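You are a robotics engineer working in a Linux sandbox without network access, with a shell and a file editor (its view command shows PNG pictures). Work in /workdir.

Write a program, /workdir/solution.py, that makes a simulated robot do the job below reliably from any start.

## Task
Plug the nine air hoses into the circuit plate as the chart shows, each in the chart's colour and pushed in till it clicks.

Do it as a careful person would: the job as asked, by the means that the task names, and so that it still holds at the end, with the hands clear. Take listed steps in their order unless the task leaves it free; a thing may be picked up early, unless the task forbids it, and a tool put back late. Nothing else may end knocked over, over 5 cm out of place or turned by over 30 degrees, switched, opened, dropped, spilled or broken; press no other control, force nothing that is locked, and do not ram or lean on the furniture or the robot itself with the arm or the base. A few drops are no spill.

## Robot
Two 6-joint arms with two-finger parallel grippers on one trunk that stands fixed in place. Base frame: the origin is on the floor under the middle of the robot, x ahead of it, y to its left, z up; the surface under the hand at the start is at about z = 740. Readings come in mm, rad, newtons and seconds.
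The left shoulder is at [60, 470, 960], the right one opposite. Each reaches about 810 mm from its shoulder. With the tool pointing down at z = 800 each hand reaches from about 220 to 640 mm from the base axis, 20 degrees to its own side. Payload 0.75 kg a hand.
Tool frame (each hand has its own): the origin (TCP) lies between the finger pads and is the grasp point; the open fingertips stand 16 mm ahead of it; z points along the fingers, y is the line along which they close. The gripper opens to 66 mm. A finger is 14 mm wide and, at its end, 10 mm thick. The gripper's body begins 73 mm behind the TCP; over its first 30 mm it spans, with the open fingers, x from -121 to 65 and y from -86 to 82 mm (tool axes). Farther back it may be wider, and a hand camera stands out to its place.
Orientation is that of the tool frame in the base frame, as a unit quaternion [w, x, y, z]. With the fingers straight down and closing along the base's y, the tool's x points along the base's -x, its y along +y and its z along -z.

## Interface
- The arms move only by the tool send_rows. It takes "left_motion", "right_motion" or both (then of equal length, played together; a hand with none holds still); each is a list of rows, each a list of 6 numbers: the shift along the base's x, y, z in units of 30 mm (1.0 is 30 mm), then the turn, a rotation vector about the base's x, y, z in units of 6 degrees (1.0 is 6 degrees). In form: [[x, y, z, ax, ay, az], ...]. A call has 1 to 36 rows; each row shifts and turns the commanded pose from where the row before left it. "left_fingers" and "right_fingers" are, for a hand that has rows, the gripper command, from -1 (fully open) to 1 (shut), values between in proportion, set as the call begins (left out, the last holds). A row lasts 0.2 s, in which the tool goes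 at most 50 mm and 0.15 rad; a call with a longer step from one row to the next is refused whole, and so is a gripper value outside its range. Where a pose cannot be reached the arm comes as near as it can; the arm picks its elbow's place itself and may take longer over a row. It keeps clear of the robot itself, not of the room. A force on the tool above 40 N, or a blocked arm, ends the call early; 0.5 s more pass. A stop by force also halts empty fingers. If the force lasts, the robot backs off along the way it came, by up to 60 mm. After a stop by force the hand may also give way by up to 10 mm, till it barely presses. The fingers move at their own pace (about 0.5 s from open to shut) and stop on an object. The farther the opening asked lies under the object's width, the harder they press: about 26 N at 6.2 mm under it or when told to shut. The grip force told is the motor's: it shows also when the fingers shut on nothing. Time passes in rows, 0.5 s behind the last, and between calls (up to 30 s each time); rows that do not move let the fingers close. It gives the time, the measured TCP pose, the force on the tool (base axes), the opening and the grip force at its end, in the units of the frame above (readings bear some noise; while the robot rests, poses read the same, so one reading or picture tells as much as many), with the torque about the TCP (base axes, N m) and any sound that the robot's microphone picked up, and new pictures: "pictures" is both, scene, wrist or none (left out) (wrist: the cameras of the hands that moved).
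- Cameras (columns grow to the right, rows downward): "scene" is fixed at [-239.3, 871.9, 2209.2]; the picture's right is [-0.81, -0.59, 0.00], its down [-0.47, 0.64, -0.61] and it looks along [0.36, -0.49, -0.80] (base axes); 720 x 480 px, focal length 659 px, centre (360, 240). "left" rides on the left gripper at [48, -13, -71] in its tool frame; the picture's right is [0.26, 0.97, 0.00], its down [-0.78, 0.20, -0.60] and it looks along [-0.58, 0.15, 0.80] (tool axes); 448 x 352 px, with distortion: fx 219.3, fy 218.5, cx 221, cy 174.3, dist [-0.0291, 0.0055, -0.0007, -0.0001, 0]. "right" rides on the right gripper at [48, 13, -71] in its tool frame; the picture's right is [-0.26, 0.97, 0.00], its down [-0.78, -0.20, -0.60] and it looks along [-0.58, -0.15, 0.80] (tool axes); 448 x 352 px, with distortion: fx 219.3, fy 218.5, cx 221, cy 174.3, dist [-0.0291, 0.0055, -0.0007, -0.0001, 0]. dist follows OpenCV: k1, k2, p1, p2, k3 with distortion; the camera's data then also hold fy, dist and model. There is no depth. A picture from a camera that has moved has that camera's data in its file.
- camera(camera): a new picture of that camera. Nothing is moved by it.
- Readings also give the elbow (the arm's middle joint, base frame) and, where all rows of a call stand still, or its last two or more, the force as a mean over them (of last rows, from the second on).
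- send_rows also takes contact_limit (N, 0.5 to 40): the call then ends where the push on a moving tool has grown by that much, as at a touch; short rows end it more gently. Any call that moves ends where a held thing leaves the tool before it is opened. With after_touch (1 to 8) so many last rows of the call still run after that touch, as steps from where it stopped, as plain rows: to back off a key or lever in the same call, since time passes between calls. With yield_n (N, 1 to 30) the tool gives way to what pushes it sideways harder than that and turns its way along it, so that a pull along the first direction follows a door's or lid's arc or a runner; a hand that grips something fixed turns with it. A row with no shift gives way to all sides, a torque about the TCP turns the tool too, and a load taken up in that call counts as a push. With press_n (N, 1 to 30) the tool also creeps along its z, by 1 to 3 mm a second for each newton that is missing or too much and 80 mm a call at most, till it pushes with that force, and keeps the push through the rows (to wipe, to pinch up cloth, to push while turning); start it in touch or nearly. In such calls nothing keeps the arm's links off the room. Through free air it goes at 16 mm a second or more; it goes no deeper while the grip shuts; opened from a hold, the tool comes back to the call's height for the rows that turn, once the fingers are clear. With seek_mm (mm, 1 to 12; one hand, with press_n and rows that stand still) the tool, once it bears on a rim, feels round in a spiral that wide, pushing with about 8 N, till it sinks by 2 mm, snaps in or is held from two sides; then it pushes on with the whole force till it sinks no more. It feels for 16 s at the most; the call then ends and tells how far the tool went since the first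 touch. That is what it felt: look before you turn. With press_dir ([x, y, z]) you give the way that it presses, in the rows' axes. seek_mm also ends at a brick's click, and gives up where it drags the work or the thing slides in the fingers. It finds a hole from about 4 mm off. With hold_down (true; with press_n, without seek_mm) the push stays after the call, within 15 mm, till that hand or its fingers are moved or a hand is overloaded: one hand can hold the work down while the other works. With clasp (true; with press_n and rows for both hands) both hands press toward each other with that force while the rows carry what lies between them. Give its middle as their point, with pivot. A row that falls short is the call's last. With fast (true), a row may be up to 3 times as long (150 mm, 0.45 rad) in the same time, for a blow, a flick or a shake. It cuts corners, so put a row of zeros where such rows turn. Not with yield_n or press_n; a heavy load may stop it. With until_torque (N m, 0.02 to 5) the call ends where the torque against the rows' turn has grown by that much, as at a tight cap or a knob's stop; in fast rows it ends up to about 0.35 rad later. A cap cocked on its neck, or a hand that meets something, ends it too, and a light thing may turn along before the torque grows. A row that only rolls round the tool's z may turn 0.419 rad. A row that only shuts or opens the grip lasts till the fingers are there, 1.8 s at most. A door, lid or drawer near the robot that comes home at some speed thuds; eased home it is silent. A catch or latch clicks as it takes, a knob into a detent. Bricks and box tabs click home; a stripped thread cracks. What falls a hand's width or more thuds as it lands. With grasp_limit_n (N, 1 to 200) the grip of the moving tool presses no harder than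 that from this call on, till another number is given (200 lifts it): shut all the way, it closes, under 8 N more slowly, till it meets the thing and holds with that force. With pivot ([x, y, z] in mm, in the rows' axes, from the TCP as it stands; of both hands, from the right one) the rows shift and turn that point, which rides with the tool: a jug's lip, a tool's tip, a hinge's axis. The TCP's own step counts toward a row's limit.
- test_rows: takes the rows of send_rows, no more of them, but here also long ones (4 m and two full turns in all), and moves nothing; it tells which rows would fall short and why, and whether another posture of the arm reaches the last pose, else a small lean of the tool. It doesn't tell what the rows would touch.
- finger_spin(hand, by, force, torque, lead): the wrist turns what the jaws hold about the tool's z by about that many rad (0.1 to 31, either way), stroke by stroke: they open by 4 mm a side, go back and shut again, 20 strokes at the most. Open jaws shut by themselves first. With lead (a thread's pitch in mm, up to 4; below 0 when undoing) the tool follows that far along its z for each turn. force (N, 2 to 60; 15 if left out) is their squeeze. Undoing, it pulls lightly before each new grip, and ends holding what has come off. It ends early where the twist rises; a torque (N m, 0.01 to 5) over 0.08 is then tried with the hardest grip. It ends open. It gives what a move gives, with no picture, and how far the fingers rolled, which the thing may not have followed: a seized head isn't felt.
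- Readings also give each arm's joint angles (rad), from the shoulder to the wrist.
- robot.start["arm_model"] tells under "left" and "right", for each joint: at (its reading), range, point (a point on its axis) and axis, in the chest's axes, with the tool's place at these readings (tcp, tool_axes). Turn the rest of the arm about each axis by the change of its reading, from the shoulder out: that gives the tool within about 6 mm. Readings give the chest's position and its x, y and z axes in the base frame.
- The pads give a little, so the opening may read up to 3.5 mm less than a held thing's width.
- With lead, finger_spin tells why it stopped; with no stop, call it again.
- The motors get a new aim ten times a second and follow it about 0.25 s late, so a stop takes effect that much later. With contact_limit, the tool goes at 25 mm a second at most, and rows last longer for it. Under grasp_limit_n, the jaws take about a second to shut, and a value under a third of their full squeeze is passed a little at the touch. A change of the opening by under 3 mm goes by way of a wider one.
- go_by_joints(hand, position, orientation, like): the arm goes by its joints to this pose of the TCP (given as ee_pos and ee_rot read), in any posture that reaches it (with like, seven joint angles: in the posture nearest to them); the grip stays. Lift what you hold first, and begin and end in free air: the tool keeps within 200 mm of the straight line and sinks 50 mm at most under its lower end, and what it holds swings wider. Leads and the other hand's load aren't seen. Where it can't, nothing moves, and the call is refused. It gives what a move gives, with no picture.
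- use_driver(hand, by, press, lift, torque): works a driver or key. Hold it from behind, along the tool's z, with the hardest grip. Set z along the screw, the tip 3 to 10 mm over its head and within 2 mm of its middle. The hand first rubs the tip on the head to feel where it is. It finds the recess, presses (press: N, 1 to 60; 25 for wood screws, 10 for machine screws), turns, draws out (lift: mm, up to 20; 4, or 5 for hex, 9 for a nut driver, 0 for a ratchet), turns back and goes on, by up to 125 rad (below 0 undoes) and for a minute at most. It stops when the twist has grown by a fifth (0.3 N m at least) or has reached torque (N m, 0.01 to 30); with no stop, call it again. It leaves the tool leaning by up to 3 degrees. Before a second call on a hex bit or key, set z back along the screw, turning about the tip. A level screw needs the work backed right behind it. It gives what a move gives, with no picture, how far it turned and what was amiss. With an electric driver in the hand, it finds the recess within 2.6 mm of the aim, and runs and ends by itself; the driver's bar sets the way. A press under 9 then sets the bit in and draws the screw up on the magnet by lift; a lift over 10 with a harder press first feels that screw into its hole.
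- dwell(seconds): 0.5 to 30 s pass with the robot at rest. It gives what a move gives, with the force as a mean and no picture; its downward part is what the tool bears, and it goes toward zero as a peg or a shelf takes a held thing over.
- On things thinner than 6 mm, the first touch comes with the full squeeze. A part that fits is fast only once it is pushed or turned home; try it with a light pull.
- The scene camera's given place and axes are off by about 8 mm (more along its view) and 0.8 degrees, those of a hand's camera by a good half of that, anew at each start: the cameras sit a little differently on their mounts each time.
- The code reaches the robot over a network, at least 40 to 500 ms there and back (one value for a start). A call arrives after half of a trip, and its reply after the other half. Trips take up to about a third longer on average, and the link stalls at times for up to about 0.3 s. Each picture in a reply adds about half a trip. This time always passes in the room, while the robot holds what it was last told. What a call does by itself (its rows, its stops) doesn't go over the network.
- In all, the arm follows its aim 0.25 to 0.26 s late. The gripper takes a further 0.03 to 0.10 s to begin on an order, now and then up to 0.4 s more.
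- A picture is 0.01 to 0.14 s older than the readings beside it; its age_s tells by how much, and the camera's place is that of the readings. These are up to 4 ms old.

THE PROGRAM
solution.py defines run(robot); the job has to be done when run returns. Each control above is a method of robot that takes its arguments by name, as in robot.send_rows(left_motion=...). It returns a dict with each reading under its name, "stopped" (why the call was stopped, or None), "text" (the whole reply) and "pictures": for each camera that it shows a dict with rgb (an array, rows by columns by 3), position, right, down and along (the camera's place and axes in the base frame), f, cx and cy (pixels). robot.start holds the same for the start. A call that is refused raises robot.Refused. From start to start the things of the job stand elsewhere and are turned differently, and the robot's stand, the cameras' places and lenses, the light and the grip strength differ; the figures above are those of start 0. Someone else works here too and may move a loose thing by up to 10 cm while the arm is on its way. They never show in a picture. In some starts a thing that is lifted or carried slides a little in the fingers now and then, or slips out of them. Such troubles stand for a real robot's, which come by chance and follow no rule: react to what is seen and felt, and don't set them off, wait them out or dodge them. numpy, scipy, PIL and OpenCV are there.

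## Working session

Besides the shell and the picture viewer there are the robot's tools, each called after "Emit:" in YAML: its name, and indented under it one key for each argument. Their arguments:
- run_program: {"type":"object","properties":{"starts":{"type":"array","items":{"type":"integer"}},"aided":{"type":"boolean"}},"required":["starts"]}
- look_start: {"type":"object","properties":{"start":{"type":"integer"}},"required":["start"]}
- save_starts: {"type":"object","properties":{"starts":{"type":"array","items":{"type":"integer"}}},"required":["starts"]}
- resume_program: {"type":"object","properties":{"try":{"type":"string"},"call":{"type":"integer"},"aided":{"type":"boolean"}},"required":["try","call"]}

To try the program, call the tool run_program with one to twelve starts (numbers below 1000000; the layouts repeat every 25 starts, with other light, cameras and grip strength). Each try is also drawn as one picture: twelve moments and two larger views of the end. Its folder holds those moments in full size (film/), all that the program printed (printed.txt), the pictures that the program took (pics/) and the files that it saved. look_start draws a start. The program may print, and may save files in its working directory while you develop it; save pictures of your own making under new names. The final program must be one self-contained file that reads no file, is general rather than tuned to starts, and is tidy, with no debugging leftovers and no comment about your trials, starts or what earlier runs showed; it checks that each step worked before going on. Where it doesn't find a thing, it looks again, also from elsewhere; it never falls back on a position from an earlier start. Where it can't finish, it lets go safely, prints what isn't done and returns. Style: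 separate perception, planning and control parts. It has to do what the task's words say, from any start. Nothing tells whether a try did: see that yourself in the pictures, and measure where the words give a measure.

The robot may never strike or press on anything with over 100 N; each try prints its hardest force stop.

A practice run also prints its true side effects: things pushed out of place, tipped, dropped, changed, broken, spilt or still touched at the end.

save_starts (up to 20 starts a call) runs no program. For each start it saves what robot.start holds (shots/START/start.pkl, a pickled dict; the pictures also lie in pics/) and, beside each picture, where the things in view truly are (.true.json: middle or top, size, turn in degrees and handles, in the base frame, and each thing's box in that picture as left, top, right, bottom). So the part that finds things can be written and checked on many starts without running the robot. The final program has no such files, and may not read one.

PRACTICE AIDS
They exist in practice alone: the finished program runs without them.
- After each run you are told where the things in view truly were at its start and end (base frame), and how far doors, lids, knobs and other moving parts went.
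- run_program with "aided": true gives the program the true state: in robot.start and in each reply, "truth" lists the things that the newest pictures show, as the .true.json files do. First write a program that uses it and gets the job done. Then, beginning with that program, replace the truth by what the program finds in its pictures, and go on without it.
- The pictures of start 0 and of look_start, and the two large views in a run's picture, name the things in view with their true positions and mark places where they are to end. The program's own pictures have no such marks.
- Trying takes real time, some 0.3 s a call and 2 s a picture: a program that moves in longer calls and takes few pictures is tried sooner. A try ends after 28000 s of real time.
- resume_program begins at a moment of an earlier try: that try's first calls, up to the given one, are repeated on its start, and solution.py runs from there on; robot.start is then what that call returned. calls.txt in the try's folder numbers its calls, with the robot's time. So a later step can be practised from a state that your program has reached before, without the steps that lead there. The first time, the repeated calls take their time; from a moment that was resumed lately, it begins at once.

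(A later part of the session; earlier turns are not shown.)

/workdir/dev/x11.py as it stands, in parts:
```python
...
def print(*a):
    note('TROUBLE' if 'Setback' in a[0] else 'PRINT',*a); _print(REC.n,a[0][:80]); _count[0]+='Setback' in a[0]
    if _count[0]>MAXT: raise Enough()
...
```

View /workdir/v/all_039_start169.png

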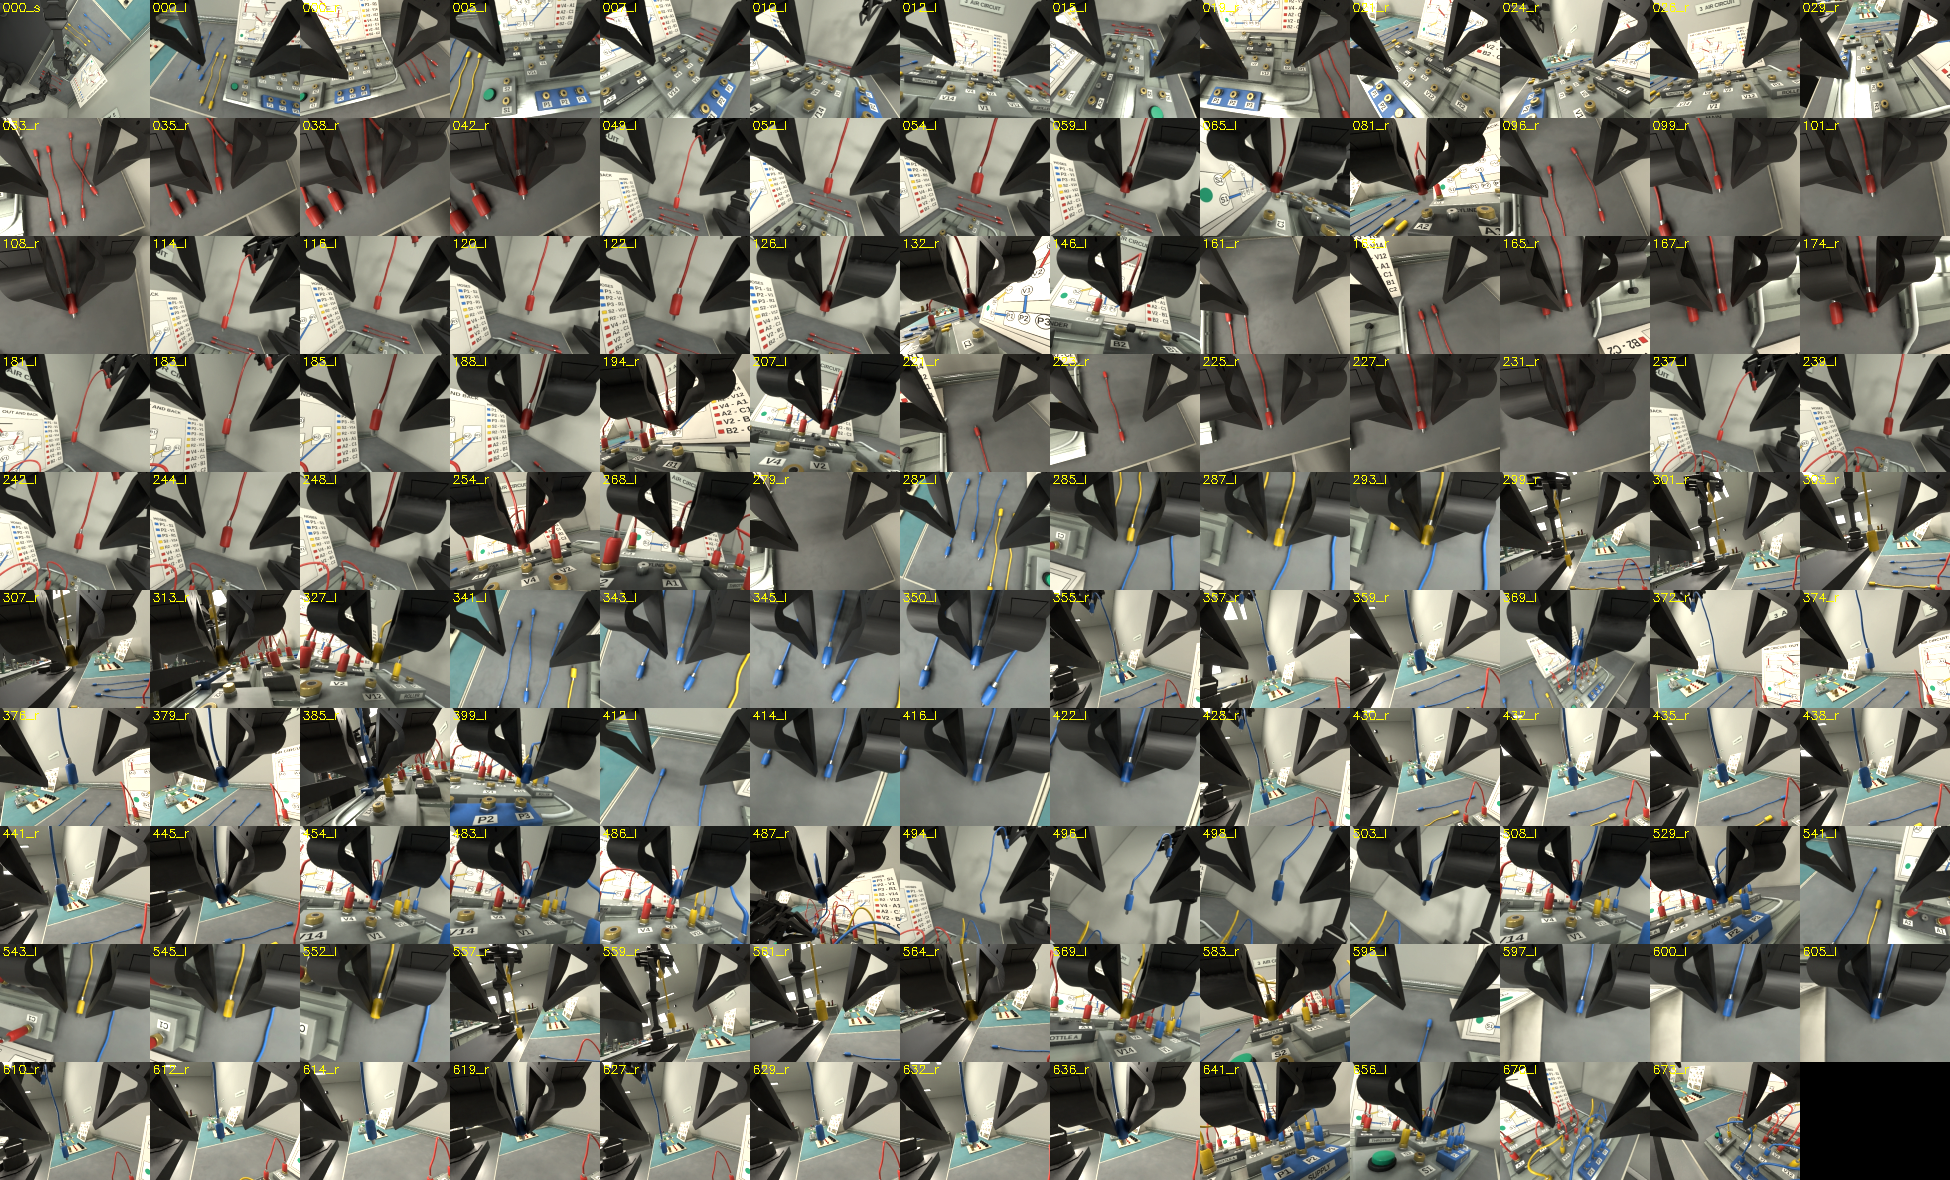

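View /workdir/v/all_039_start171.png

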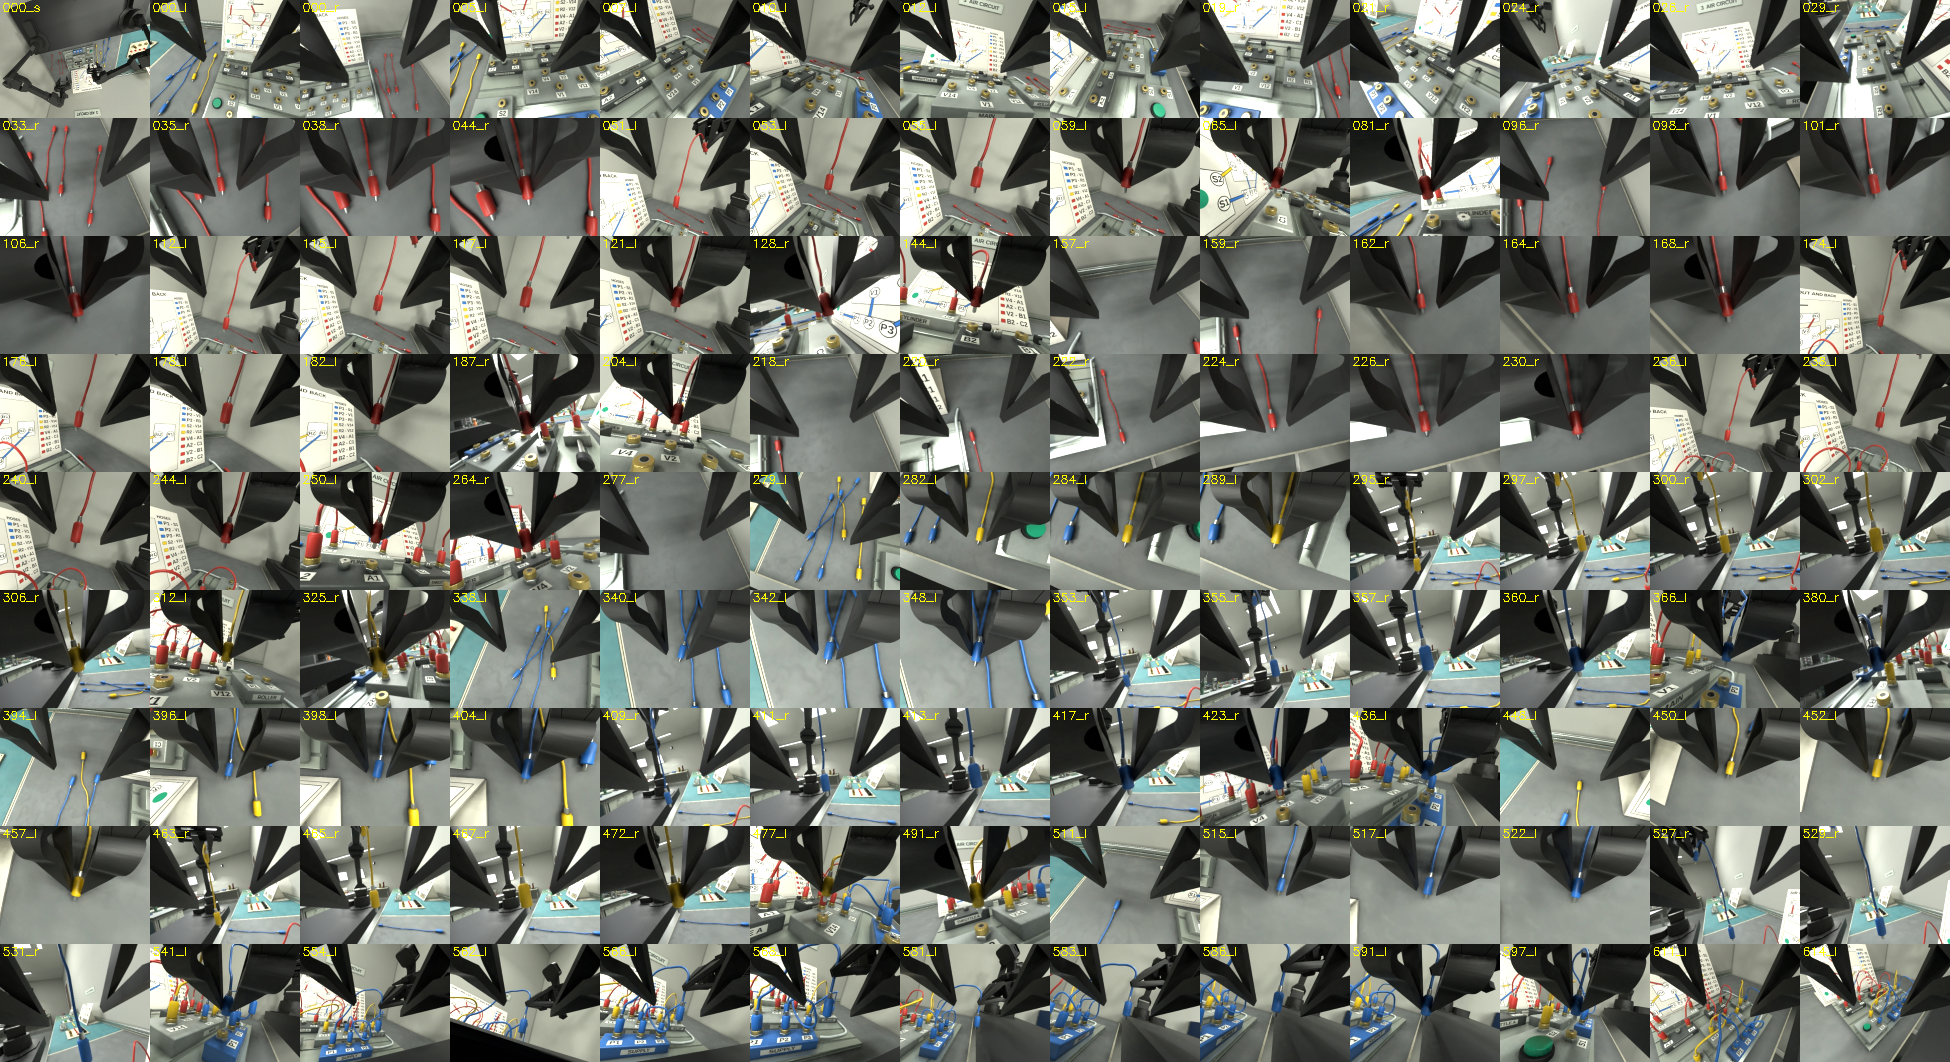

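View /workdir/v/all_039_start173.png

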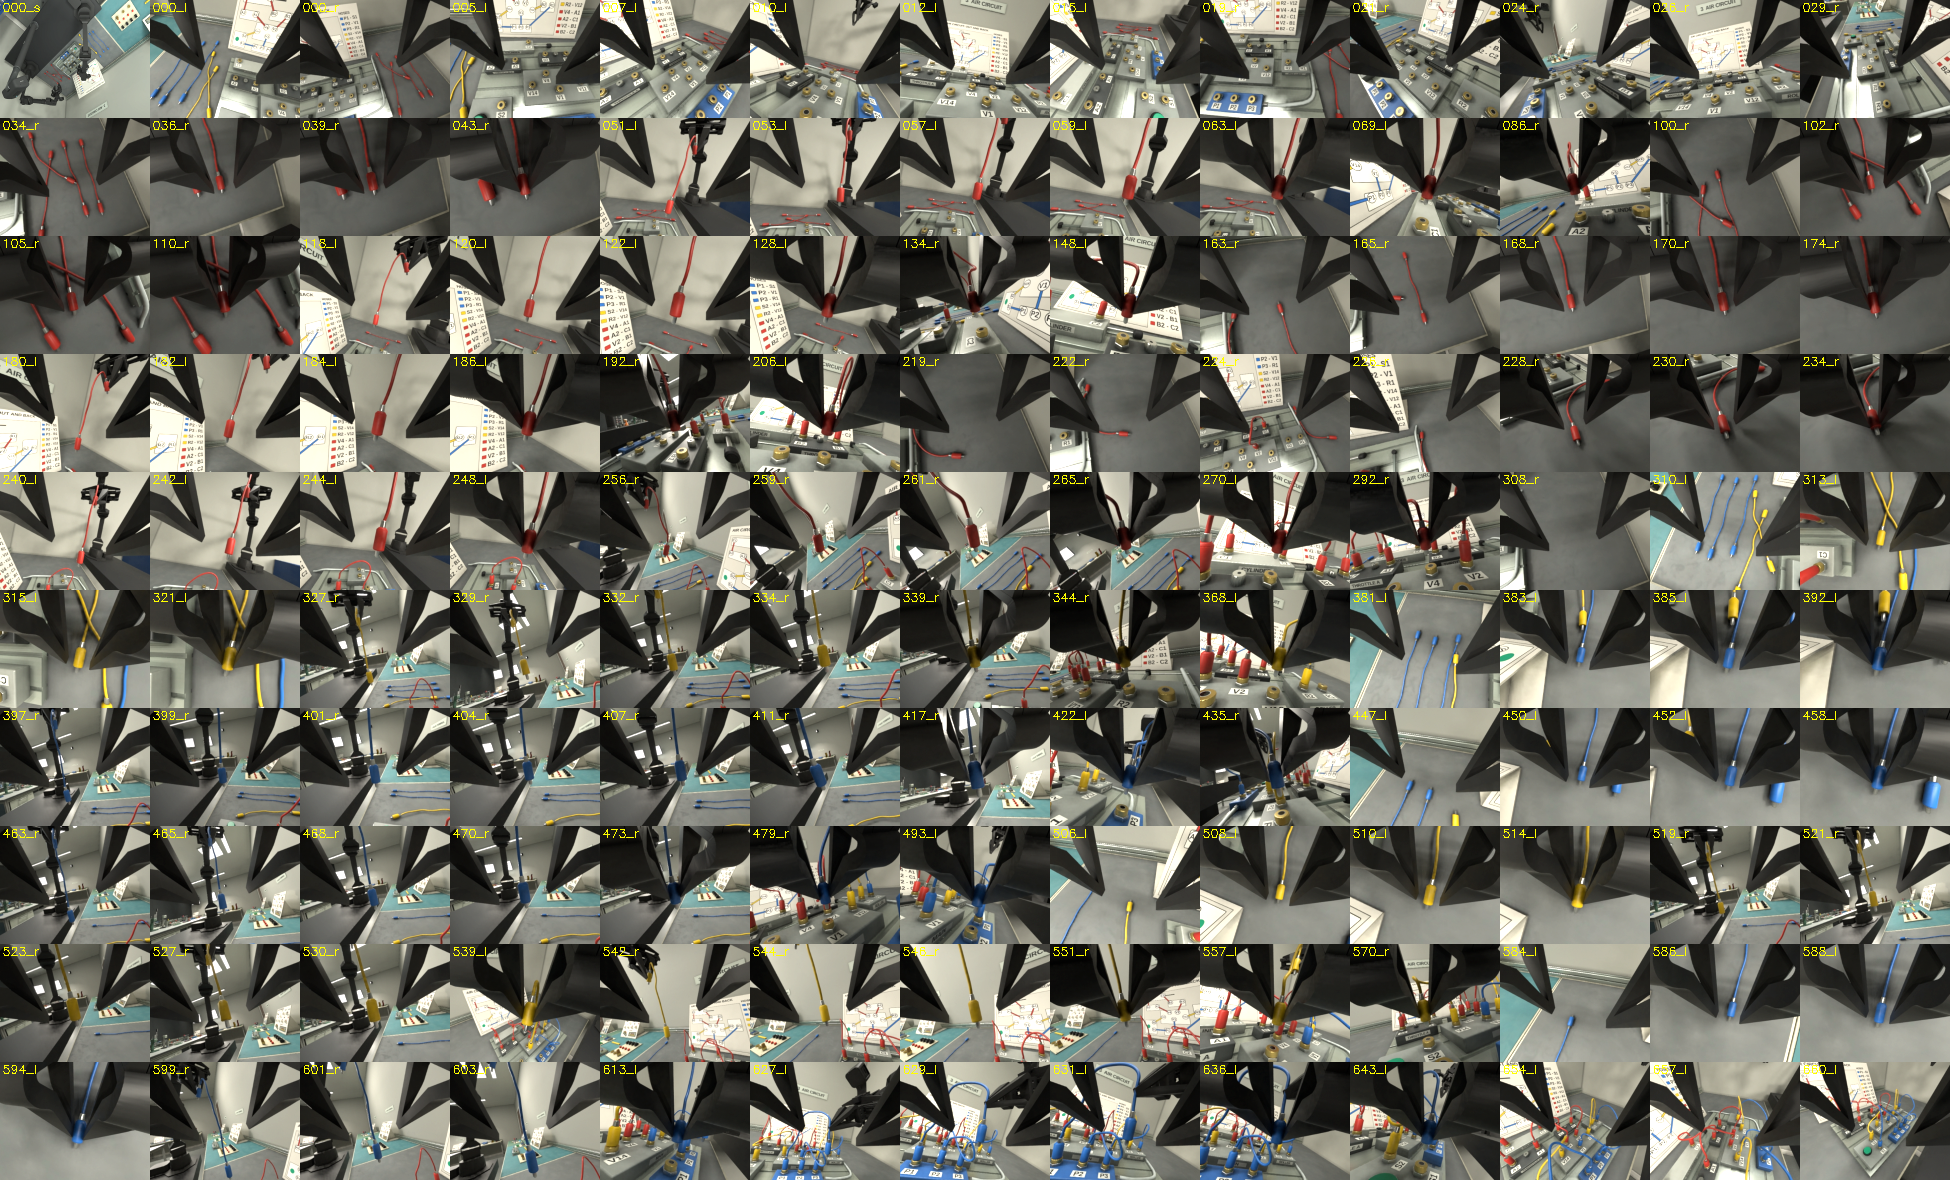

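Emit:
run_program:
  starts: [174,175,176,177,178,179,180,181,182,183,184,186]
  aided: false

```text
start 174: the program ran to its end; ended at 1485 s after 676 calls; force stops 0; side effects: none; picture: runs/040_start174/film.png
truly, at the start (base frame, mm): air hose middle [569.0, 282.0, 743.0]; hose plug middle [430.0, 294.0, 747.0], turned -113.0 degrees; hose plug middle [712.0, 288.0, 747.0], turned -93.0 degrees; air hose middle [468.0, 305.0, 744.0]; hose plug middle [329.0, 344.0, 747.0], turned -103.0 degrees; hose plug middle [603.0, 251.0, 747.0], turned -116.0 degrees; air hose middle [585.0, 244.0, 751.0]; hose plug middle [578.0, 371.0, 747.0], turned 163.0 degrees; hose plug middle [689.0, 176.0, 748.0], turned -89.0 degrees; air hose middle [453.0, 202.0, 745.0]; hose plug middle [332.0, 207.0, 747.0], turned -92.0 degrees; hose plug middle [573.0, 205.0, 747.0], turned -90.0 degrees; air hose middle [428.0, 124.0, 743.0]; hose plug middle [308.0, 112.0, 747.0], turned -84.0 degrees; hose plug middle [548.0, 136.0, 747.0], turned -84.0 degrees; air hose middle [534.0, -385.0, 743.0]
truly, at the end (base frame, mm): air hose middle [406.0, -226.0, 871.0]; hose plug middle [342.0, -162.0, 805.0], turned -124.0 degrees; hose plug middle [448.0, -292.0, 806.0], turned 163.0 degrees; air hose middle [349.0, -46.0, 878.0]; hose plug middle [342.0, -78.0, 805.0], turned 177.0 degrees; hose plug middle [343.0, 13.0, 805.0], turned 125.0 degrees; air hose middle [383.0, -138.0, 878.0]; hose plug middle [410.0, -120.0, 805.0], turned 177.0 degrees; hose plug middle [342.0, -119.0, 805.0], turned 130.0 degrees; air hose middle [462.0, -213.0, 847.0]; hose plug middle [450.0, -248.0, 805.0], turned -120.0 degrees; hose plug middle [424.0,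 -185.0, 805.0], turned -119.0 degrees; air hose middle [401.0, -38.0, 860.0]; hose plug middle [387.0, 14.0, 805.0], turned -56.0 degrees; hose plug middle [425.0, -56.0, 805.0], turned 20.0 degrees; air hose middle [492.0, -66.0, 863.0]
Setback: something is in the way of the fingers
All nine hoses are plugged in.

start 175: the program ran to its end; ended at 1127 s after 556 calls; force stops 0; side effects: none; picture: runs/040_start175/film.png
truly, at the start (base frame, mm): air hose middle [443.0, 358.0, 743.0]; hose plug middle [298.0, 351.0, 747.0], turned -87.0 degrees; hose plug middle [588.0, 365.0, 747.0], turned -87.0 degrees; air hose middle [397.0, 312.0, 743.0]; hose plug middle [252.0, 307.0, 747.0], turned -88.0 degrees; hose plug middle [542.0, 316.0, 747.0], turned -88.0 degrees; air hose middle [457.0, 256.0, 743.0]; hose plug middle [315.0, 284.0, 747.0], turned -101.0 degrees; hose plug middle [600.0, 228.0, 747.0], turned -101.0 degrees; air hose middle [395.0, 214.0, 743.0]; hose plug middle [275.0, 211.0, 747.0], turned -89.0 degrees; hose plug middle [515.0, 217.0, 747.0], turned -89.0 degrees; air hose middle [395.0, 175.0, 743.0]; hose plug middle [274.0, 176.0, 747.0], turned -90.0 degrees; hose plug middle [515.0, 175.0, 747.0], turned -90.0 degrees; air hose middle [363.0, -332.0, 743.0]
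truly, at the end (base frame, mm): air hose middle [299.0, -95.0, 837.0]; hose plug middle [360.0, -70.0, 805.0], turned -122.0 degrees; hose plug middle [293.0, -69.0, 805.0], turned 3.0 degrees; air hose middle [332.0, -184.0, 862.0]; hose plug middle [400.0, -242.0, 806.0], turned 19.0 degrees; hose plug middle [293.0, -112.0, 805.0], turned 4.0 degrees; air hose middle [303.0, 18.0, 880.0]; hose plug middle [293.0, -27.0, 805.0], turned -160.0 degrees; hose plug middle [293.0, 64.0, 805.0], turned 6.0 degrees; air hose middle [405.0, -173.0, 866.0]; hose plug middle [398.0, -198.0, 805.0], turned -59.0 degrees; hose plug middle [375.0, -134.0, 805.0], turned 64.0 degrees; air hose middle [371.0, 43.0, 846.0]; hose plug middle [374.0, -6.0, 805.0], turned -137.0 degrees; hose plug middle [338.0, 63.0, 805.0], turned 103.0 degrees; air hose middle [441.0, -103.0, 868.0]
All nine hoses are plugged in.

start 176: the program ran to its end; ended at 1123 s after 555 calls; force stops 0; side effects: none; picture: runs/040_start176/film.png
truly, at the start (base frame, mm): air hose middle [479.0, 370.0, 743.0]; hose plug middle [339.0, 410.0, 747.0], turned -106.0 degrees; hose plug middle [618.0, 329.0, 747.0], turned -106.0 degrees; air hose middle [520.0, 197.0, 743.0]; hose plug middle [375.0, 193.0, 747.0], turned -88.0 degrees; hose plug middle [665.0, 201.0, 747.0], turned -88.0 degrees; air hose middle [462.0, 281.0, 743.0]; hose plug middle [317.0, 273.0, 747.0], turned -87.0 degrees; hose plug middle [607.0, 289.0, 747.0], turned -87.0 degrees; air hose middle [429.0, 245.0, 743.0]; hose plug middle [309.0, 242.0, 747.0], turned -89.0 degrees; hose plug middle [549.0, 248.0, 747.0], turned -89.0 degrees; air hose middle [348.0, 234.0, 745.0]; hose plug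 middle [235.0, 210.0, 747.0], turned -92.0 degrees; hose plug middle [443.0, 304.0, 748.0], turned -42.0 degrees; air hose middle [364.0, -322.0, 743.0]
truly, at the end (base frame, mm): air hose middle [305.0, -99.0, 857.0]; hose plug middle [293.0, -70.0, 805.0], turned 176.0 degrees; hose plug middle [360.0, -70.0, 805.0], turned 76.0 degrees; air hose middle [310.0, 15.0, 877.0]; hose plug middle [293.0, -28.0, 805.0], turned -134.0 degrees; hose plug middle [293.0, 64.0, 805.0], turned -2.0 degrees; air hose middle [332.0, -187.0, 860.0]; hose plug middle [400.0, -242.0, 805.0], turned 10.0 degrees; hose plug middle [293.0, -112.0, 805.0], turned 4.0 degrees; air hose middle [393.0, -171.0, 871.0]; hose plug middle [400.0, -198.0, 805.0], turned 30.0 degrees; hose plug middle [375.0, -134.0, 805.0], turned 56.0 degrees; air hose middle [361.0, 31.0, 854.0]; hose plug middle [338.0, 62.0, 805.0], turned 68.0 degrees; hose plug middle [375.0, -6.0, 806.0], turned -122.0 degrees; air hose middle [458.0, -101.0, 844.0]
All nine hoses are plugged in.

start 177: the program ran to its end; ended at 1430 s after 658 calls; force stops 0; side effects: none; picture: runs/040_start177/film.png
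truly, at the start (base frame, mm): air hose middle [492.0, 298.0, 743.0]; hose plug middle [347.0, 286.0, 747.0], turned -86.0 degrees; hose plug middle [637.0, 310.0, 747.0], turned -85.0 degrees; air hose middle [412.0, 274.0, 750.0]; hose plug middle [275.0, 311.0, 747.0], turned -94.0 degrees; hose plug middle [528.0, 194.0, 750.0], turned -135.0 degrees; air hose middle [423.0, 258.0, 743.0]; hose plug middle [278.0, 256.0, 747.0], turned -89.0 degrees; hose plug middle [568.0, 260.0, 747.0], turned -89.0 degrees; air hose middle [380.0, 217.0, 743.0]; hose plug middle [259.0, 216.0, 747.0], turned -90.0 degrees; hose plug middle [500.0, 215.0, 747.0], turned -90.0 degrees; air hose middle [420.0, 170.0, 743.0]; hose plug middle [300.0, 167.0, 747.0], turned -88.0 degrees; hose plug middle [540.0, 171.0, 747.0], turned -90.0 degrees; air hose middle [533.0, -331.0, 748.0]
truly, at the end (base frame, mm): air hose middle [297.0, -91.0, 835.0]; hose plug middle [360.0, -70.0, 806.0], turned -138.0 degrees; hose plug middle [294.0, -70.0, 805.0], turned -3.0 degrees; air hose middle [343.0, -179.0, 869.0]; hose plug middle [293.0, -112.0, 805.0], turned 178.0 degrees; hose plug middle [398.0, -242.0, 805.0], turned 158.0 degrees; air hose middle [297.0, 17.0, 883.0]; hose plug middle [293.0, 64.0, 806.0], turned -155.0 degrees; hose plug middle [293.0, -28.0, 806.0], turned 2.0 degrees; air hose middle [399.0, -167.0, 870.0]; hose plug middle [375.0, -134.0, 805.0], turned -92.0 degrees; hose plug middle [400.0, -198.0, 806.0], turned -144.0 degrees; air hose middle [342.0, 0.0, 852.0]; hose plug middle [337.0, 63.0, 806.0], turned -101.0 degrees; hose plug middle [375.0, -6.0, 805.0], turned 19.0 degrees; air hose middle [438.0, -22.0, 854.0]
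All nine hoses are plugged in.

start 178: the program ran to its end; ended at 5868 s after 2766 calls; force stops 0; side effects: none; picture: runs/040_start178/film.png
truly, at the start (base frame, mm): air hose middle [447.0, 370.0, 743.0]; hose plug middle [303.0, 374.0, 747.0], turned -98.0 degrees; hose plug middle [592.0, 373.0, 747.0], turned -90.0 degrees; air hose middle [526.0, 347.0, 744.0]; hose plug middle [405.0, 425.0, 747.0], turned -128.0 degrees; hose plug middle [658.0, 288.0, 747.0], turned -113.0 degrees; air hose middle [383.0, 311.0, 743.0]; hose plug middle [239.0, 290.0, 747.0], turned -81.0 degrees; hose plug middle [527.0, 326.0, 747.0], turned -87.0 degrees; air hose middle [404.0, 225.0, 743.0]; hose plug middle [284.0, 223.0, 747.0], turned -89.0 degrees; hose plug middle [524.0, 228.0, 747.0], turned -89.0 degrees; air hose middle [385.0, 174.0, 743.0]; hose plug middle [265.0, 179.0, 747.0], turned -92.0 degrees; hose plug middle [505.0, 170.0, 747.0], turned -92.0 degrees; air hose middle [354.0, -348.0, 744.0]
truly, at the end (base frame, mm): air hose middle [308.0, -102.0, 859.0]; hose plug middle [294.0, -70.0, 806.0], turned -174.0 degrees; hose plug middle [360.0, -70.0, 805.0], turned 80.0 degrees; air hose middle [314.0, 40.0, 855.0]; hose plug middle [293.0, 62.0, 805.0], turned 105.0 degrees; hose plug middle [293.0, -28.0, 805.0], turned -170.0 degrees; air hose middle [343.0, -187.0, 870.0]; hose plug middle [293.0, -112.0, 806.0], turned -175.0 degrees; hose plug middle [400.0, -242.0, 806.0], turned -133.0 degrees; air hose middle [405.0, -166.0, 868.0]; hose plug middle [375.0, -134.0, 805.0], turned -115.0 degrees; hose plug middle [400.0, -197.0, 806.0], turned 150.0 degrees; air hose middle [363.0, 35.0, 823.0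]; hose plug middle [375.0, -6.0, 805.0], turned -147.0 degrees; hose plug middle [338.0, 62.0, 805.0], turned 102.0 degrees; air hose middle [493.0, -27.0, 869.0]
Setback: the fingers have missed the plug
Setback: the fingers have missed the plug
Setback: no way found to take the loose red hose
Setback: the fingers have missed the plug
Setback: no way found to take the loose red hose
Setback: the fingers have missed the plug
Setback: the fingers have missed the plug
Setback: the fingers have missed the plug
Setback: the fingers have missed the plug
Setback: the fingers have missed the plug
Setback: no way found to take the loose red hose
Setback: the fingers have missed the plug
Setback: no way found to take the loose red hose
Setback: the fingers have missed the plug
Setback: the fingers have missed the plug
Setback: no way found to take the loose red hose
Setback: no way found to take the loose red hose
Setback: no way found to take the loose red hose
Setback: no way found to take the loose red hose
Setback: no way found to take the loose red hose
Setback: no way found to take the loose red hose
Setback: no way found to take the loose red hose
Setback: no way found to take the loose red hose
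Setback: no way found to take the loose red hose
Setback: no way found to take the loose red hose
Setback: no way found to take the loose red hose
Setback: no way found to take the loose red hose
Setback: no way found to take the loose red hose
Setback: no way found to take the loose red hose
Setback: no way found to take the loose red hose
Setback: no way found to take the loose red hose
Setback: no way found to take the loose red hose
Setback: no way found to take the loose red hose
Setback: no way found to take the loose red hose
Setback: no way found to take the loose red hose
Setback: no way found to take the loose red hose
Not done: the red hose from V4 to A1.

start 179: the program ran to its end; ended at 1467 s after 670 calls; force stops 0; side effects: none; picture: runs/040_start179/film.png
truly, at the start (base frame, mm): air hose middle [574.0, 323.0, 743.0]; hose plug middle [434.0, 361.0, 747.0], turned -105.0 degrees; hose plug middle [714.0, 285.0, 747.0], turned -105.0 degrees; air hose middle [456.0, 305.0, 743.0]; hose plug middle [316.0, 347.0, 747.0], turned -107.0 degrees; hose plug middle [595.0, 263.0, 747.0], turned -107.0 degrees; air hose middle [458.0, 214.0, 743.0]; hose plug middle [313.0, 216.0, 747.0], turned -91.0 degrees; hose plug middle [604.0, 212.0, 747.0], turned -91.0 degrees; air hose middle [565.0, 165.0, 743.0]; hose plug middle [446.0, 152.0, 747.0], turned -83.0 degrees; hose plug middle [685.0, 179.0, 747.0], turned -83.0 degrees; air hose middle [444.0, 134.0, 743.0]; hose plug middle [324.0, 124.0, 747.0], turned -85.0 degrees; hose plug middle [564.0, 144.0, 747.0], turned -85.0 degrees; air hose middle [479.0, -399.0, 743.0]
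truly, at the end (base frame, mm): air hose middle [407.0, -230.0, 871.0]; hose plug middle [343.0, -163.0, 805.0], turned -122.0 degrees; hose plug middle [448.0, -292.0, 805.0], turned 163.0 degrees; air hose middle [360.0, -43.0, 877.0]; hose plug middle [342.0, 14.0, 805.0], turned -143.0 degrees; hose plug middle [342.0, -78.0, 805.0], turned 106.0 degrees; air hose middle [384.0, -137.0, 878.0]; hose plug middle [342.0, -119.0, 805.0], turned -118.0 degrees; hose plug middle [411.0, -120.0, 805.0], turned 49.0 degrees; air hose middle [423.0, -8.0, 860.0]; hose plug middle [424.0, -56.0, 805.0], turned -134.0 degrees; hose plug middle [387.0, 14.0, 806.0], turned 96.0 degrees; air hose middle [463.0, -205.0, 852.0]; hose plug middle [450.0, -248.0, 805.0], turned -56.0 degrees; hose plug middle [425.0, -185.0, 806.0], turned 161.0 degrees; air hose middle [486.0, -158.0, 869.0]
Setback: the hose lies out of reach
Setback: the hose lies out of reach
Setback: the hose lies out of reach
All nine hoses are plugged in.

start 180: the program ran to its end; ended at 1213 s after 552 calls; force stops 0; side effects: none; picture: runs/040_start180/film.png
truly, at the start (base frame, mm): air hose middle [492.0, 343.0, 746.0]; hose plug middle [348.0, 363.0, 747.0], turned -85.0 degrees; hose plug middle [637.0, 337.0, 747.0], turned 92.0 degrees; air hose middle [416.0, 343.0, 745.0]; hose plug middle [274.0, 334.0, 747.0], turned -93.0 degrees; hose plug middle [550.0, 396.0, 747.0], turned -62.0 degrees; air hose middle [482.0, 253.0, 743.0]; hose plug middle [338.0, 267.0, 747.0], turned -95.0 degrees; hose plug middle [627.0, 239.0, 747.0], turned -96.0 degrees; air hose middle [444.0, 236.0, 744.0]; hose plug middle [326.0, 216.0, 747.0], turned -81.0 degrees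; hose plug middle [559.0, 271.0, 748.0], turned -66.0 degrees; air hose middle [407.0, 172.0, 743.0]; hose plug middle [286.0, 169.0, 747.0], turned -88.0 degrees; hose plug middle [527.0, 176.0, 747.0], turned -88.0 degrees; air hose middle [430.0, -327.0, 743.0]
truly, at the end (base frame, mm): air hose middle [341.0, -172.0, 868.0]; hose plug middle [293.0, -112.0, 805.0], turned 96.0 degrees; hose plug middle [398.0, -242.0, 806.0], turned -110.0 degrees; air hose middle [301.0, -95.0, 840.0]; hose plug middle [360.0, -70.0, 805.0], turned -173.0 degrees; hose plug middle [294.0, -70.0, 806.0], turned 67.0 degrees; air hose middle [316.0, 26.0, 871.0]; hose plug middle [293.0, 64.0, 805.0], turned -124.0 degrees; hose plug middle [293.0, -28.0, 805.0], turned 10.0 degrees; air hose middle [399.0, -169.0, 870.0]; hose plug middle [375.0, -134.0, 806.0], turned -123.0 degrees; hose plug middle [398.0, -198.0, 805.0], turned 158.0 degrees; air hose middle [370.0, 33.0, 836.0]; hose plug middle [375.0, -6.0, 806.0], turned -136.0 degrees; hose plug middle [337.0, 62.0, 805.0], turned 104.0 degrees; hose plug middle [449.0, 105.0, 805.0], turned -62.0 degrees
All nine hoses are plugged in.

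start 181: the program ran to its end; ended at 1124 s after 564 calls; force stops 0; side effects: none; picture: runs/040_start181/film.png
truly, at the start (base frame, mm): air hose middle [494.0, 316.0, 743.0]; hose plug middle [351.0, 343.0, 747.0], turned -101.0 degrees; hose plug middle [637.0, 291.0, 747.0], turned -100.0 degrees; air hose middle [495.0, 259.0, 744.0]; hose plug middle [364.0, 321.0, 747.0], turned -116.0 degrees; hose plug middle [631.0, 207.0, 747.0], turned -108.0 degrees; air hose middle [376.0, 289.0, 743.0]; hose plug middle [234.0, 319.0, 747.0], turned -102.0 degrees; hose plug middle [518.0, 259.0, 747.0], turned -102.0 degrees; air hose middle [409.0, 225.0, 743.0]; hose plug middle [289.0, 225.0, 747.0], turned -90.0 degrees; hose plug middle [529.0, 225.0, 747.0], turned -90.0 degrees; air hose middle [380.0, 186.0, 743.0]; hose plug middle [260.0, 186.0, 747.0], turned -90.0 degrees; hose plug middle [500.0, 187.0, 747.0], turned -90.0 degrees; air hose middle [489.0, -350.0, 743.0]
truly, at the end (base frame, mm): air hose middle [330.0, -186.0, 859.0]; hose plug middle [399.0, -242.0, 805.0], turned 3.0 degrees; hose plug middle [293.0, -112.0, 805.0], turned 4.0 degrees; air hose middle [300.0, -94.0, 842.0]; hose plug middle [293.0, -70.0, 805.0], turned 168.0 degrees; hose plug middle [360.0, -70.0, 806.0], turned 99.0 degrees; air hose middle [304.0, 15.0, 881.0]; hose plug middle [293.0, 64.0, 806.0], turned -172.0 degrees; hose plug middle [293.0, -28.0, 805.0], turned 13.0 degrees; air hose middle [395.0, -168.0, 871.0]; hose plug middle [374.0, -134.0, 805.0], turned -124.0 degrees; hose plug middle [400.0, -198.0, 805.0], turned -131.0 degrees; air hose middle [353.0, 1.0, 854.0]; hose plug middle [375.0, -6.0, 805.0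], turned -159.0 degrees; hose plug middle [338.0, 62.0, 805.0], turned 97.0 degrees; air hose middle [496.0, -36.0, 870.0]
All nine hoses are plugged in.

start 182: the program ran to its end; ended at 1138 s after 589 calls; force stops 0; side effects: none; picture: runs/040_start182/film.png
truly, at the start (base frame, mm): air hose middle [515.0, 292.0, 743.0]; hose plug middle [370.0, 287.0, 747.0], turned -91.0 degrees; hose plug middle [660.0, 301.0, 747.0], turned -88.0 degrees; air hose middle [426.0, 300.0, 743.0]; hose plug middle [288.0, 255.0, 747.0], turned -72.0 degrees; hose plug middle [564.0, 344.0, 747.0], turned -72.0 degrees; air hose middle [526.0, 214.0, 743.0]; hose plug middle [382.0, 228.0, 747.0], turned -96.0 degrees; hose plug middle [671.0, 199.0, 747.0], turned -96.0 degrees; air hose middle [437.0, 180.0, 743.0]; hose plug middle [317.0, 173.0, 747.0], turned -87.0 degrees; hose plug middle [557.0, 187.0, 747.0], turned -87.0 degrees; air hose middle [464.0, 137.0, 743.0]; hose plug middle [344.0, 140.0, 747.0], turned -91.0 degrees; hose plug middle [584.0, 135.0, 747.0], turned -91.0 degrees; air hose middle [409.0, -378.0, 743.0]
truly, at the end (base frame, mm): air hose middle [390.0, -143.0, 865.0]; hose plug middle [342.0, -120.0, 805.0], turned 157.0 degrees; hose plug middle [411.0, -120.0, 805.0], turned 118.0 degrees; air hose middle [399.0, -233.0, 872.0]; hose plug middle [448.0, -292.0, 806.0], turned -37.0 degrees; hose plug middle [343.0, -163.0, 806.0], turned 41.0 degrees; air hose middle [351.0, -45.0, 880.0]; hose plug middle [342.0, -78.0, 806.0], turned -108.0 degrees; air hose middle [394.0, -36.0, 864.0]; hose plug middle [387.0, 14.0, 805.0], turned -114.0 degrees; hose plug middle [425.0, -56.0, 805.0],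 turned 19.0 degrees; air hose middle [450.0, -237.0, 827.0]; hose plug middle [448.0, -248.0, 806.0], turned -148.0 degrees; hose plug middle [425.0, -186.0, 806.0], turned 150.0 degrees; air hose middle [477.0, -160.0, 869.0]; hose plug middle [453.0, -145.0, 805.0], turned 180.0 degrees
All nine hoses are plugged in.

start 183: the program ran to its end; ended at 1222 s after 626 calls; force stops 0; side effects: none; picture: runs/040_start183/film.png
truly, at the start (base frame, mm): air hose middle [547.0, 321.0, 743.0]; hose plug middle [402.0, 328.0, 747.0], turned -93.0 degrees; hose plug middle [692.0, 313.0, 747.0], turned -93.0 degrees; air hose middle [501.0, 274.0, 743.0]; hose plug middle [356.0, 290.0, 747.0], turned -96.0 degrees; hose plug middle [645.0, 258.0, 747.0], turned -96.0 degrees; air hose middle [490.0, 232.0, 743.0]; hose plug middle [346.0, 246.0, 747.0], turned -96.0 degrees; hose plug middle [635.0, 218.0, 747.0], turned -96.0 degrees; air hose middle [464.0, 198.0, 743.0]; hose plug middle [344.0, 212.0, 747.0], turned -97.0 degrees; hose plug middle [583.0, 184.0, 747.0], turned -97.0 degrees; air hose middle [460.0, 145.0, 743.0]; hose plug middle [340.0, 153.0, 747.0], turned -94.0 degrees; hose plug middle [580.0, 137.0, 747.0], turned -94.0 degrees; air hose middle [452.0, -356.0, 743.0]
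truly, at the end (base frame, mm): air hose middle [399.0, -46.0, 880.0]; hose plug middle [392.0, -77.0, 805.0], turned -105.0 degrees; hose plug middle [393.0, 13.0, 805.0], turned 34.0 degrees; air hose middle [429.0, -238.0, 861.0]; hose plug middle [500.0, -292.0, 805.0], turned 46.0 degrees; hose plug middle [393.0, -162.0, 805.0], turned 5.0 degrees; air hose middle [428.0, -142.0, 878.0]; hose plug middle [392.0, -120.0, 805.0], turned -100.0 degrees; hose plug middle [461.0, -120.0, 805.0], turned 48.0 degrees; air hose middle [498.0, -239.0, 821.0]; hose plug middle [475.0, -185.0, 806.0], turned -55.0 degrees; hose plug middle [498.0, -248.0, 805.0], turned 32.0 degrees; air hose middle [449.0, -37.0, 860.0]; hose plug middle [475.0, -55.0, 805.0], turned -161.0 degrees; hose plug middle [437.0, 14.0, 805.0], turned 126.0 degrees; air hose middle [543.0, -62.0, 865.0]
All nine hoses are plugged in.

start 184: the program ran to its end; ended at 1085 s after 523 calls; force stops 0; side effects: none; picture: runs/040_start184/film.png
truly, at the start (base frame, mm): air hose middle [547.0, 399.0, 743.0]; hose plug middle [402.0, 411.0, 747.0], turned -95.0 degrees; hose plug middle [691.0, 388.0, 747.0], turned -95.0 degrees; air hose middle [502.0, 307.0, 743.0]; hose plug middle [357.0, 308.0, 747.0], turned -90.0 degrees; hose plug middle [648.0, 306.0, 747.0], turned -90.0 degrees; air hose middle [459.0, 272.0, 743.0]; hose plug middle [313.0, 269.0, 747.0], turned -89.0 degrees; hose plug middle [604.0, 274.0, 747.0], turned -89.0 degrees; air hose middle [445.0, 213.0, 743.0]; hose plug middle [325.0, 212.0, 747.0], turned -90.0 degrees; hose plug middle [565.0, 214.0, 747.0], turned -90.0 degrees; air hose middle [518.0, 193.0, 743.0]; hose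 plug middle [398.0, 199.0, 747.0], turned -93.0 degrees; hose plug middle [638.0, 187.0, 747.0], turned -93.0 degrees; air hose middle [492.0, -336.0, 743.0]
truly, at the end (base frame, mm): air hose middle [351.0, 5.0, 879.0]; hose plug middle [342.0, -28.0, 805.0], turned -102.0 degrees; hose plug middle [343.0, 64.0, 805.0], turned 35.0 degrees; air hose middle [383.0, -90.0, 877.0]; hose plug middle [342.0, -69.0, 806.0], turned -111.0 degrees; hose plug middle [411.0, -70.0, 806.0], turned 49.0 degrees; air hose middle [398.0, -183.0, 870.0]; hose plug middle [448.0, -242.0, 805.0], turned -54.0 degrees; hose plug middle [343.0, -112.0, 805.0], turned 55.0 degrees; air hose middle [441.0, -170.0, 871.0]; hose plug middle [449.0, -198.0, 805.0], turned 63.0 degrees; hose plug middle [425.0, -134.0, 805.0], turned 52.0 degrees; air hose middle [406.0, 8.0, 856.0]; hose plug middle [425.0, -6.0, 805.0], turned -163.0 degrees; hose plug middle [386.0, 63.0, 806.0], turned 113.0 degrees; air hose middle [543.0, 110.0, 871.0]
All nine hoses are plugged in.

start 186: the program ran to its end; ended at 1515 s after 744 calls; force stops 0; side effects: none; picture: runs/040_start186/film.png
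truly, at the start (base frame, mm): air hose middle [543.0, 291.0, 743.0]; hose plug middle [405.0, 336.0, 747.0], turned -108.0 degrees; hose plug middle [681.0, 246.0, 747.0], turned -108.0 degrees; air hose middle [500.0, 360.0, 743.0]; hose plug middle [363.0, 409.0, 747.0], turned -109.0 degrees; hose plug middle [636.0, 312.0, 747.0], turned -110.0 degrees; air hose middle [377.0, 273.0, 743.0]; hose plug middle [232.0, 288.0, 747.0], turned -96.0 degrees; hose plug middle [521.0, 259.0, 747.0], turned -96.0 degrees; air hose middle [393.0, 211.0, 743.0]; hose plug middle [273.0, 210.0, 747.0], turned -90.0 degrees; hose plug middle [514.0, 211.0, 747.0], turned -90.0 degrees; air hose middle [401.0, 180.0, 743.0]; hose plug middle [281.0, 180.0, 747.0], turned -90.0 degrees; hose plug middle [521.0, 180.0, 747.0], turned -90.0 degrees; air hose middle [504.0, -321.0, 743.0]
truly, at the end (base frame, mm): air hose middle [300.0, -96.0, 837.0]; hose plug middle [293.0, -71.0, 805.0], turned -174.0 degrees; hose plug middle [360.0, -69.0, 805.0], turned 73.0 degrees; air hose middle [346.0, -184.0, 872.0]; hose plug middle [400.0, -242.0, 805.0], turned 82.0 degrees; hose plug middle [293.0, -113.0, 805.0], turned 5.0 degrees; air hose middle [312.0, 39.0, 856.0]; hose plug middle [293.0, 64.0, 805.0], turned -88.0 degrees; hose plug middle [293.0, -27.0, 805.0], turned -50.0 degrees; air hose middle [394.0, -170.0, 870.0]; hose plug middle [400.0, -198.0, 805.0], turned 23.0 degrees; hose plug middle [374.0, -134.0, 805.0], turned 63.0 degrees; air hose middle [362.0, 13.0, 864.0]; hose plug middle [375.0, -6.0, 805.0], turned -138.0 degrees; hose plug middle [337.0, 63.0, 805.0], turned 100.0 degrees; air hose middle [436.0, -13.0, 866.0]
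Setback: the fingers have missed the plug
Setback: the fingers have missed the plug
Setback: the fingers have missed the plug
Setback: the hose lies out of reach
Setback: the hanging plug is not in view
Setback: the hanging plug is not in view
Setback: the hanging plug is not in view
Setback: the hanging plug is not in view
All nine hoses are plugged in.
```

```bash
cd /workdir; ls runs/040_start178/pics/*.png | wc -l; cat > dev/v6.py <<'EOF'
import sys,glob,cv2,numpy as np,os
run=sys.argv[1]; a,b=(int(x) for x in sys.argv[2:4]) if len(sys.argv)>2 else (0,99999); ims=[]
for f in sorted(glob.glob(f'/workdir/runs/{run}/pics/*.png'),key=lambda f:int(os.path.basename(f).split('_')[0])):
    if not a<=int(os.path.basename(f).split('_')[0])<=b: continue
    im=cv2.resize(cv2.imread(f)[::-1,::-1],(150,118),interpolation=cv2.INTER_AREA); im=np.clip(im*1.3,0,255).astype(np.uint8)
    cv2.putText(im,os.path.basename(f)[:-4][:6],(2,11),0,.4,(0,255,255)); ims.append(im)
N=13
cv2.imwrite(f'/workdir/v/all_{run}.png',np.vstack([np.hstack((ims+[0*ims[0]]*N)[i:i+N]) for i in range(0,len(ims),N)])); print(len(ims))
EOF
python3 dev/v6.py 040_start178 30 620
```

```text
991
189
```

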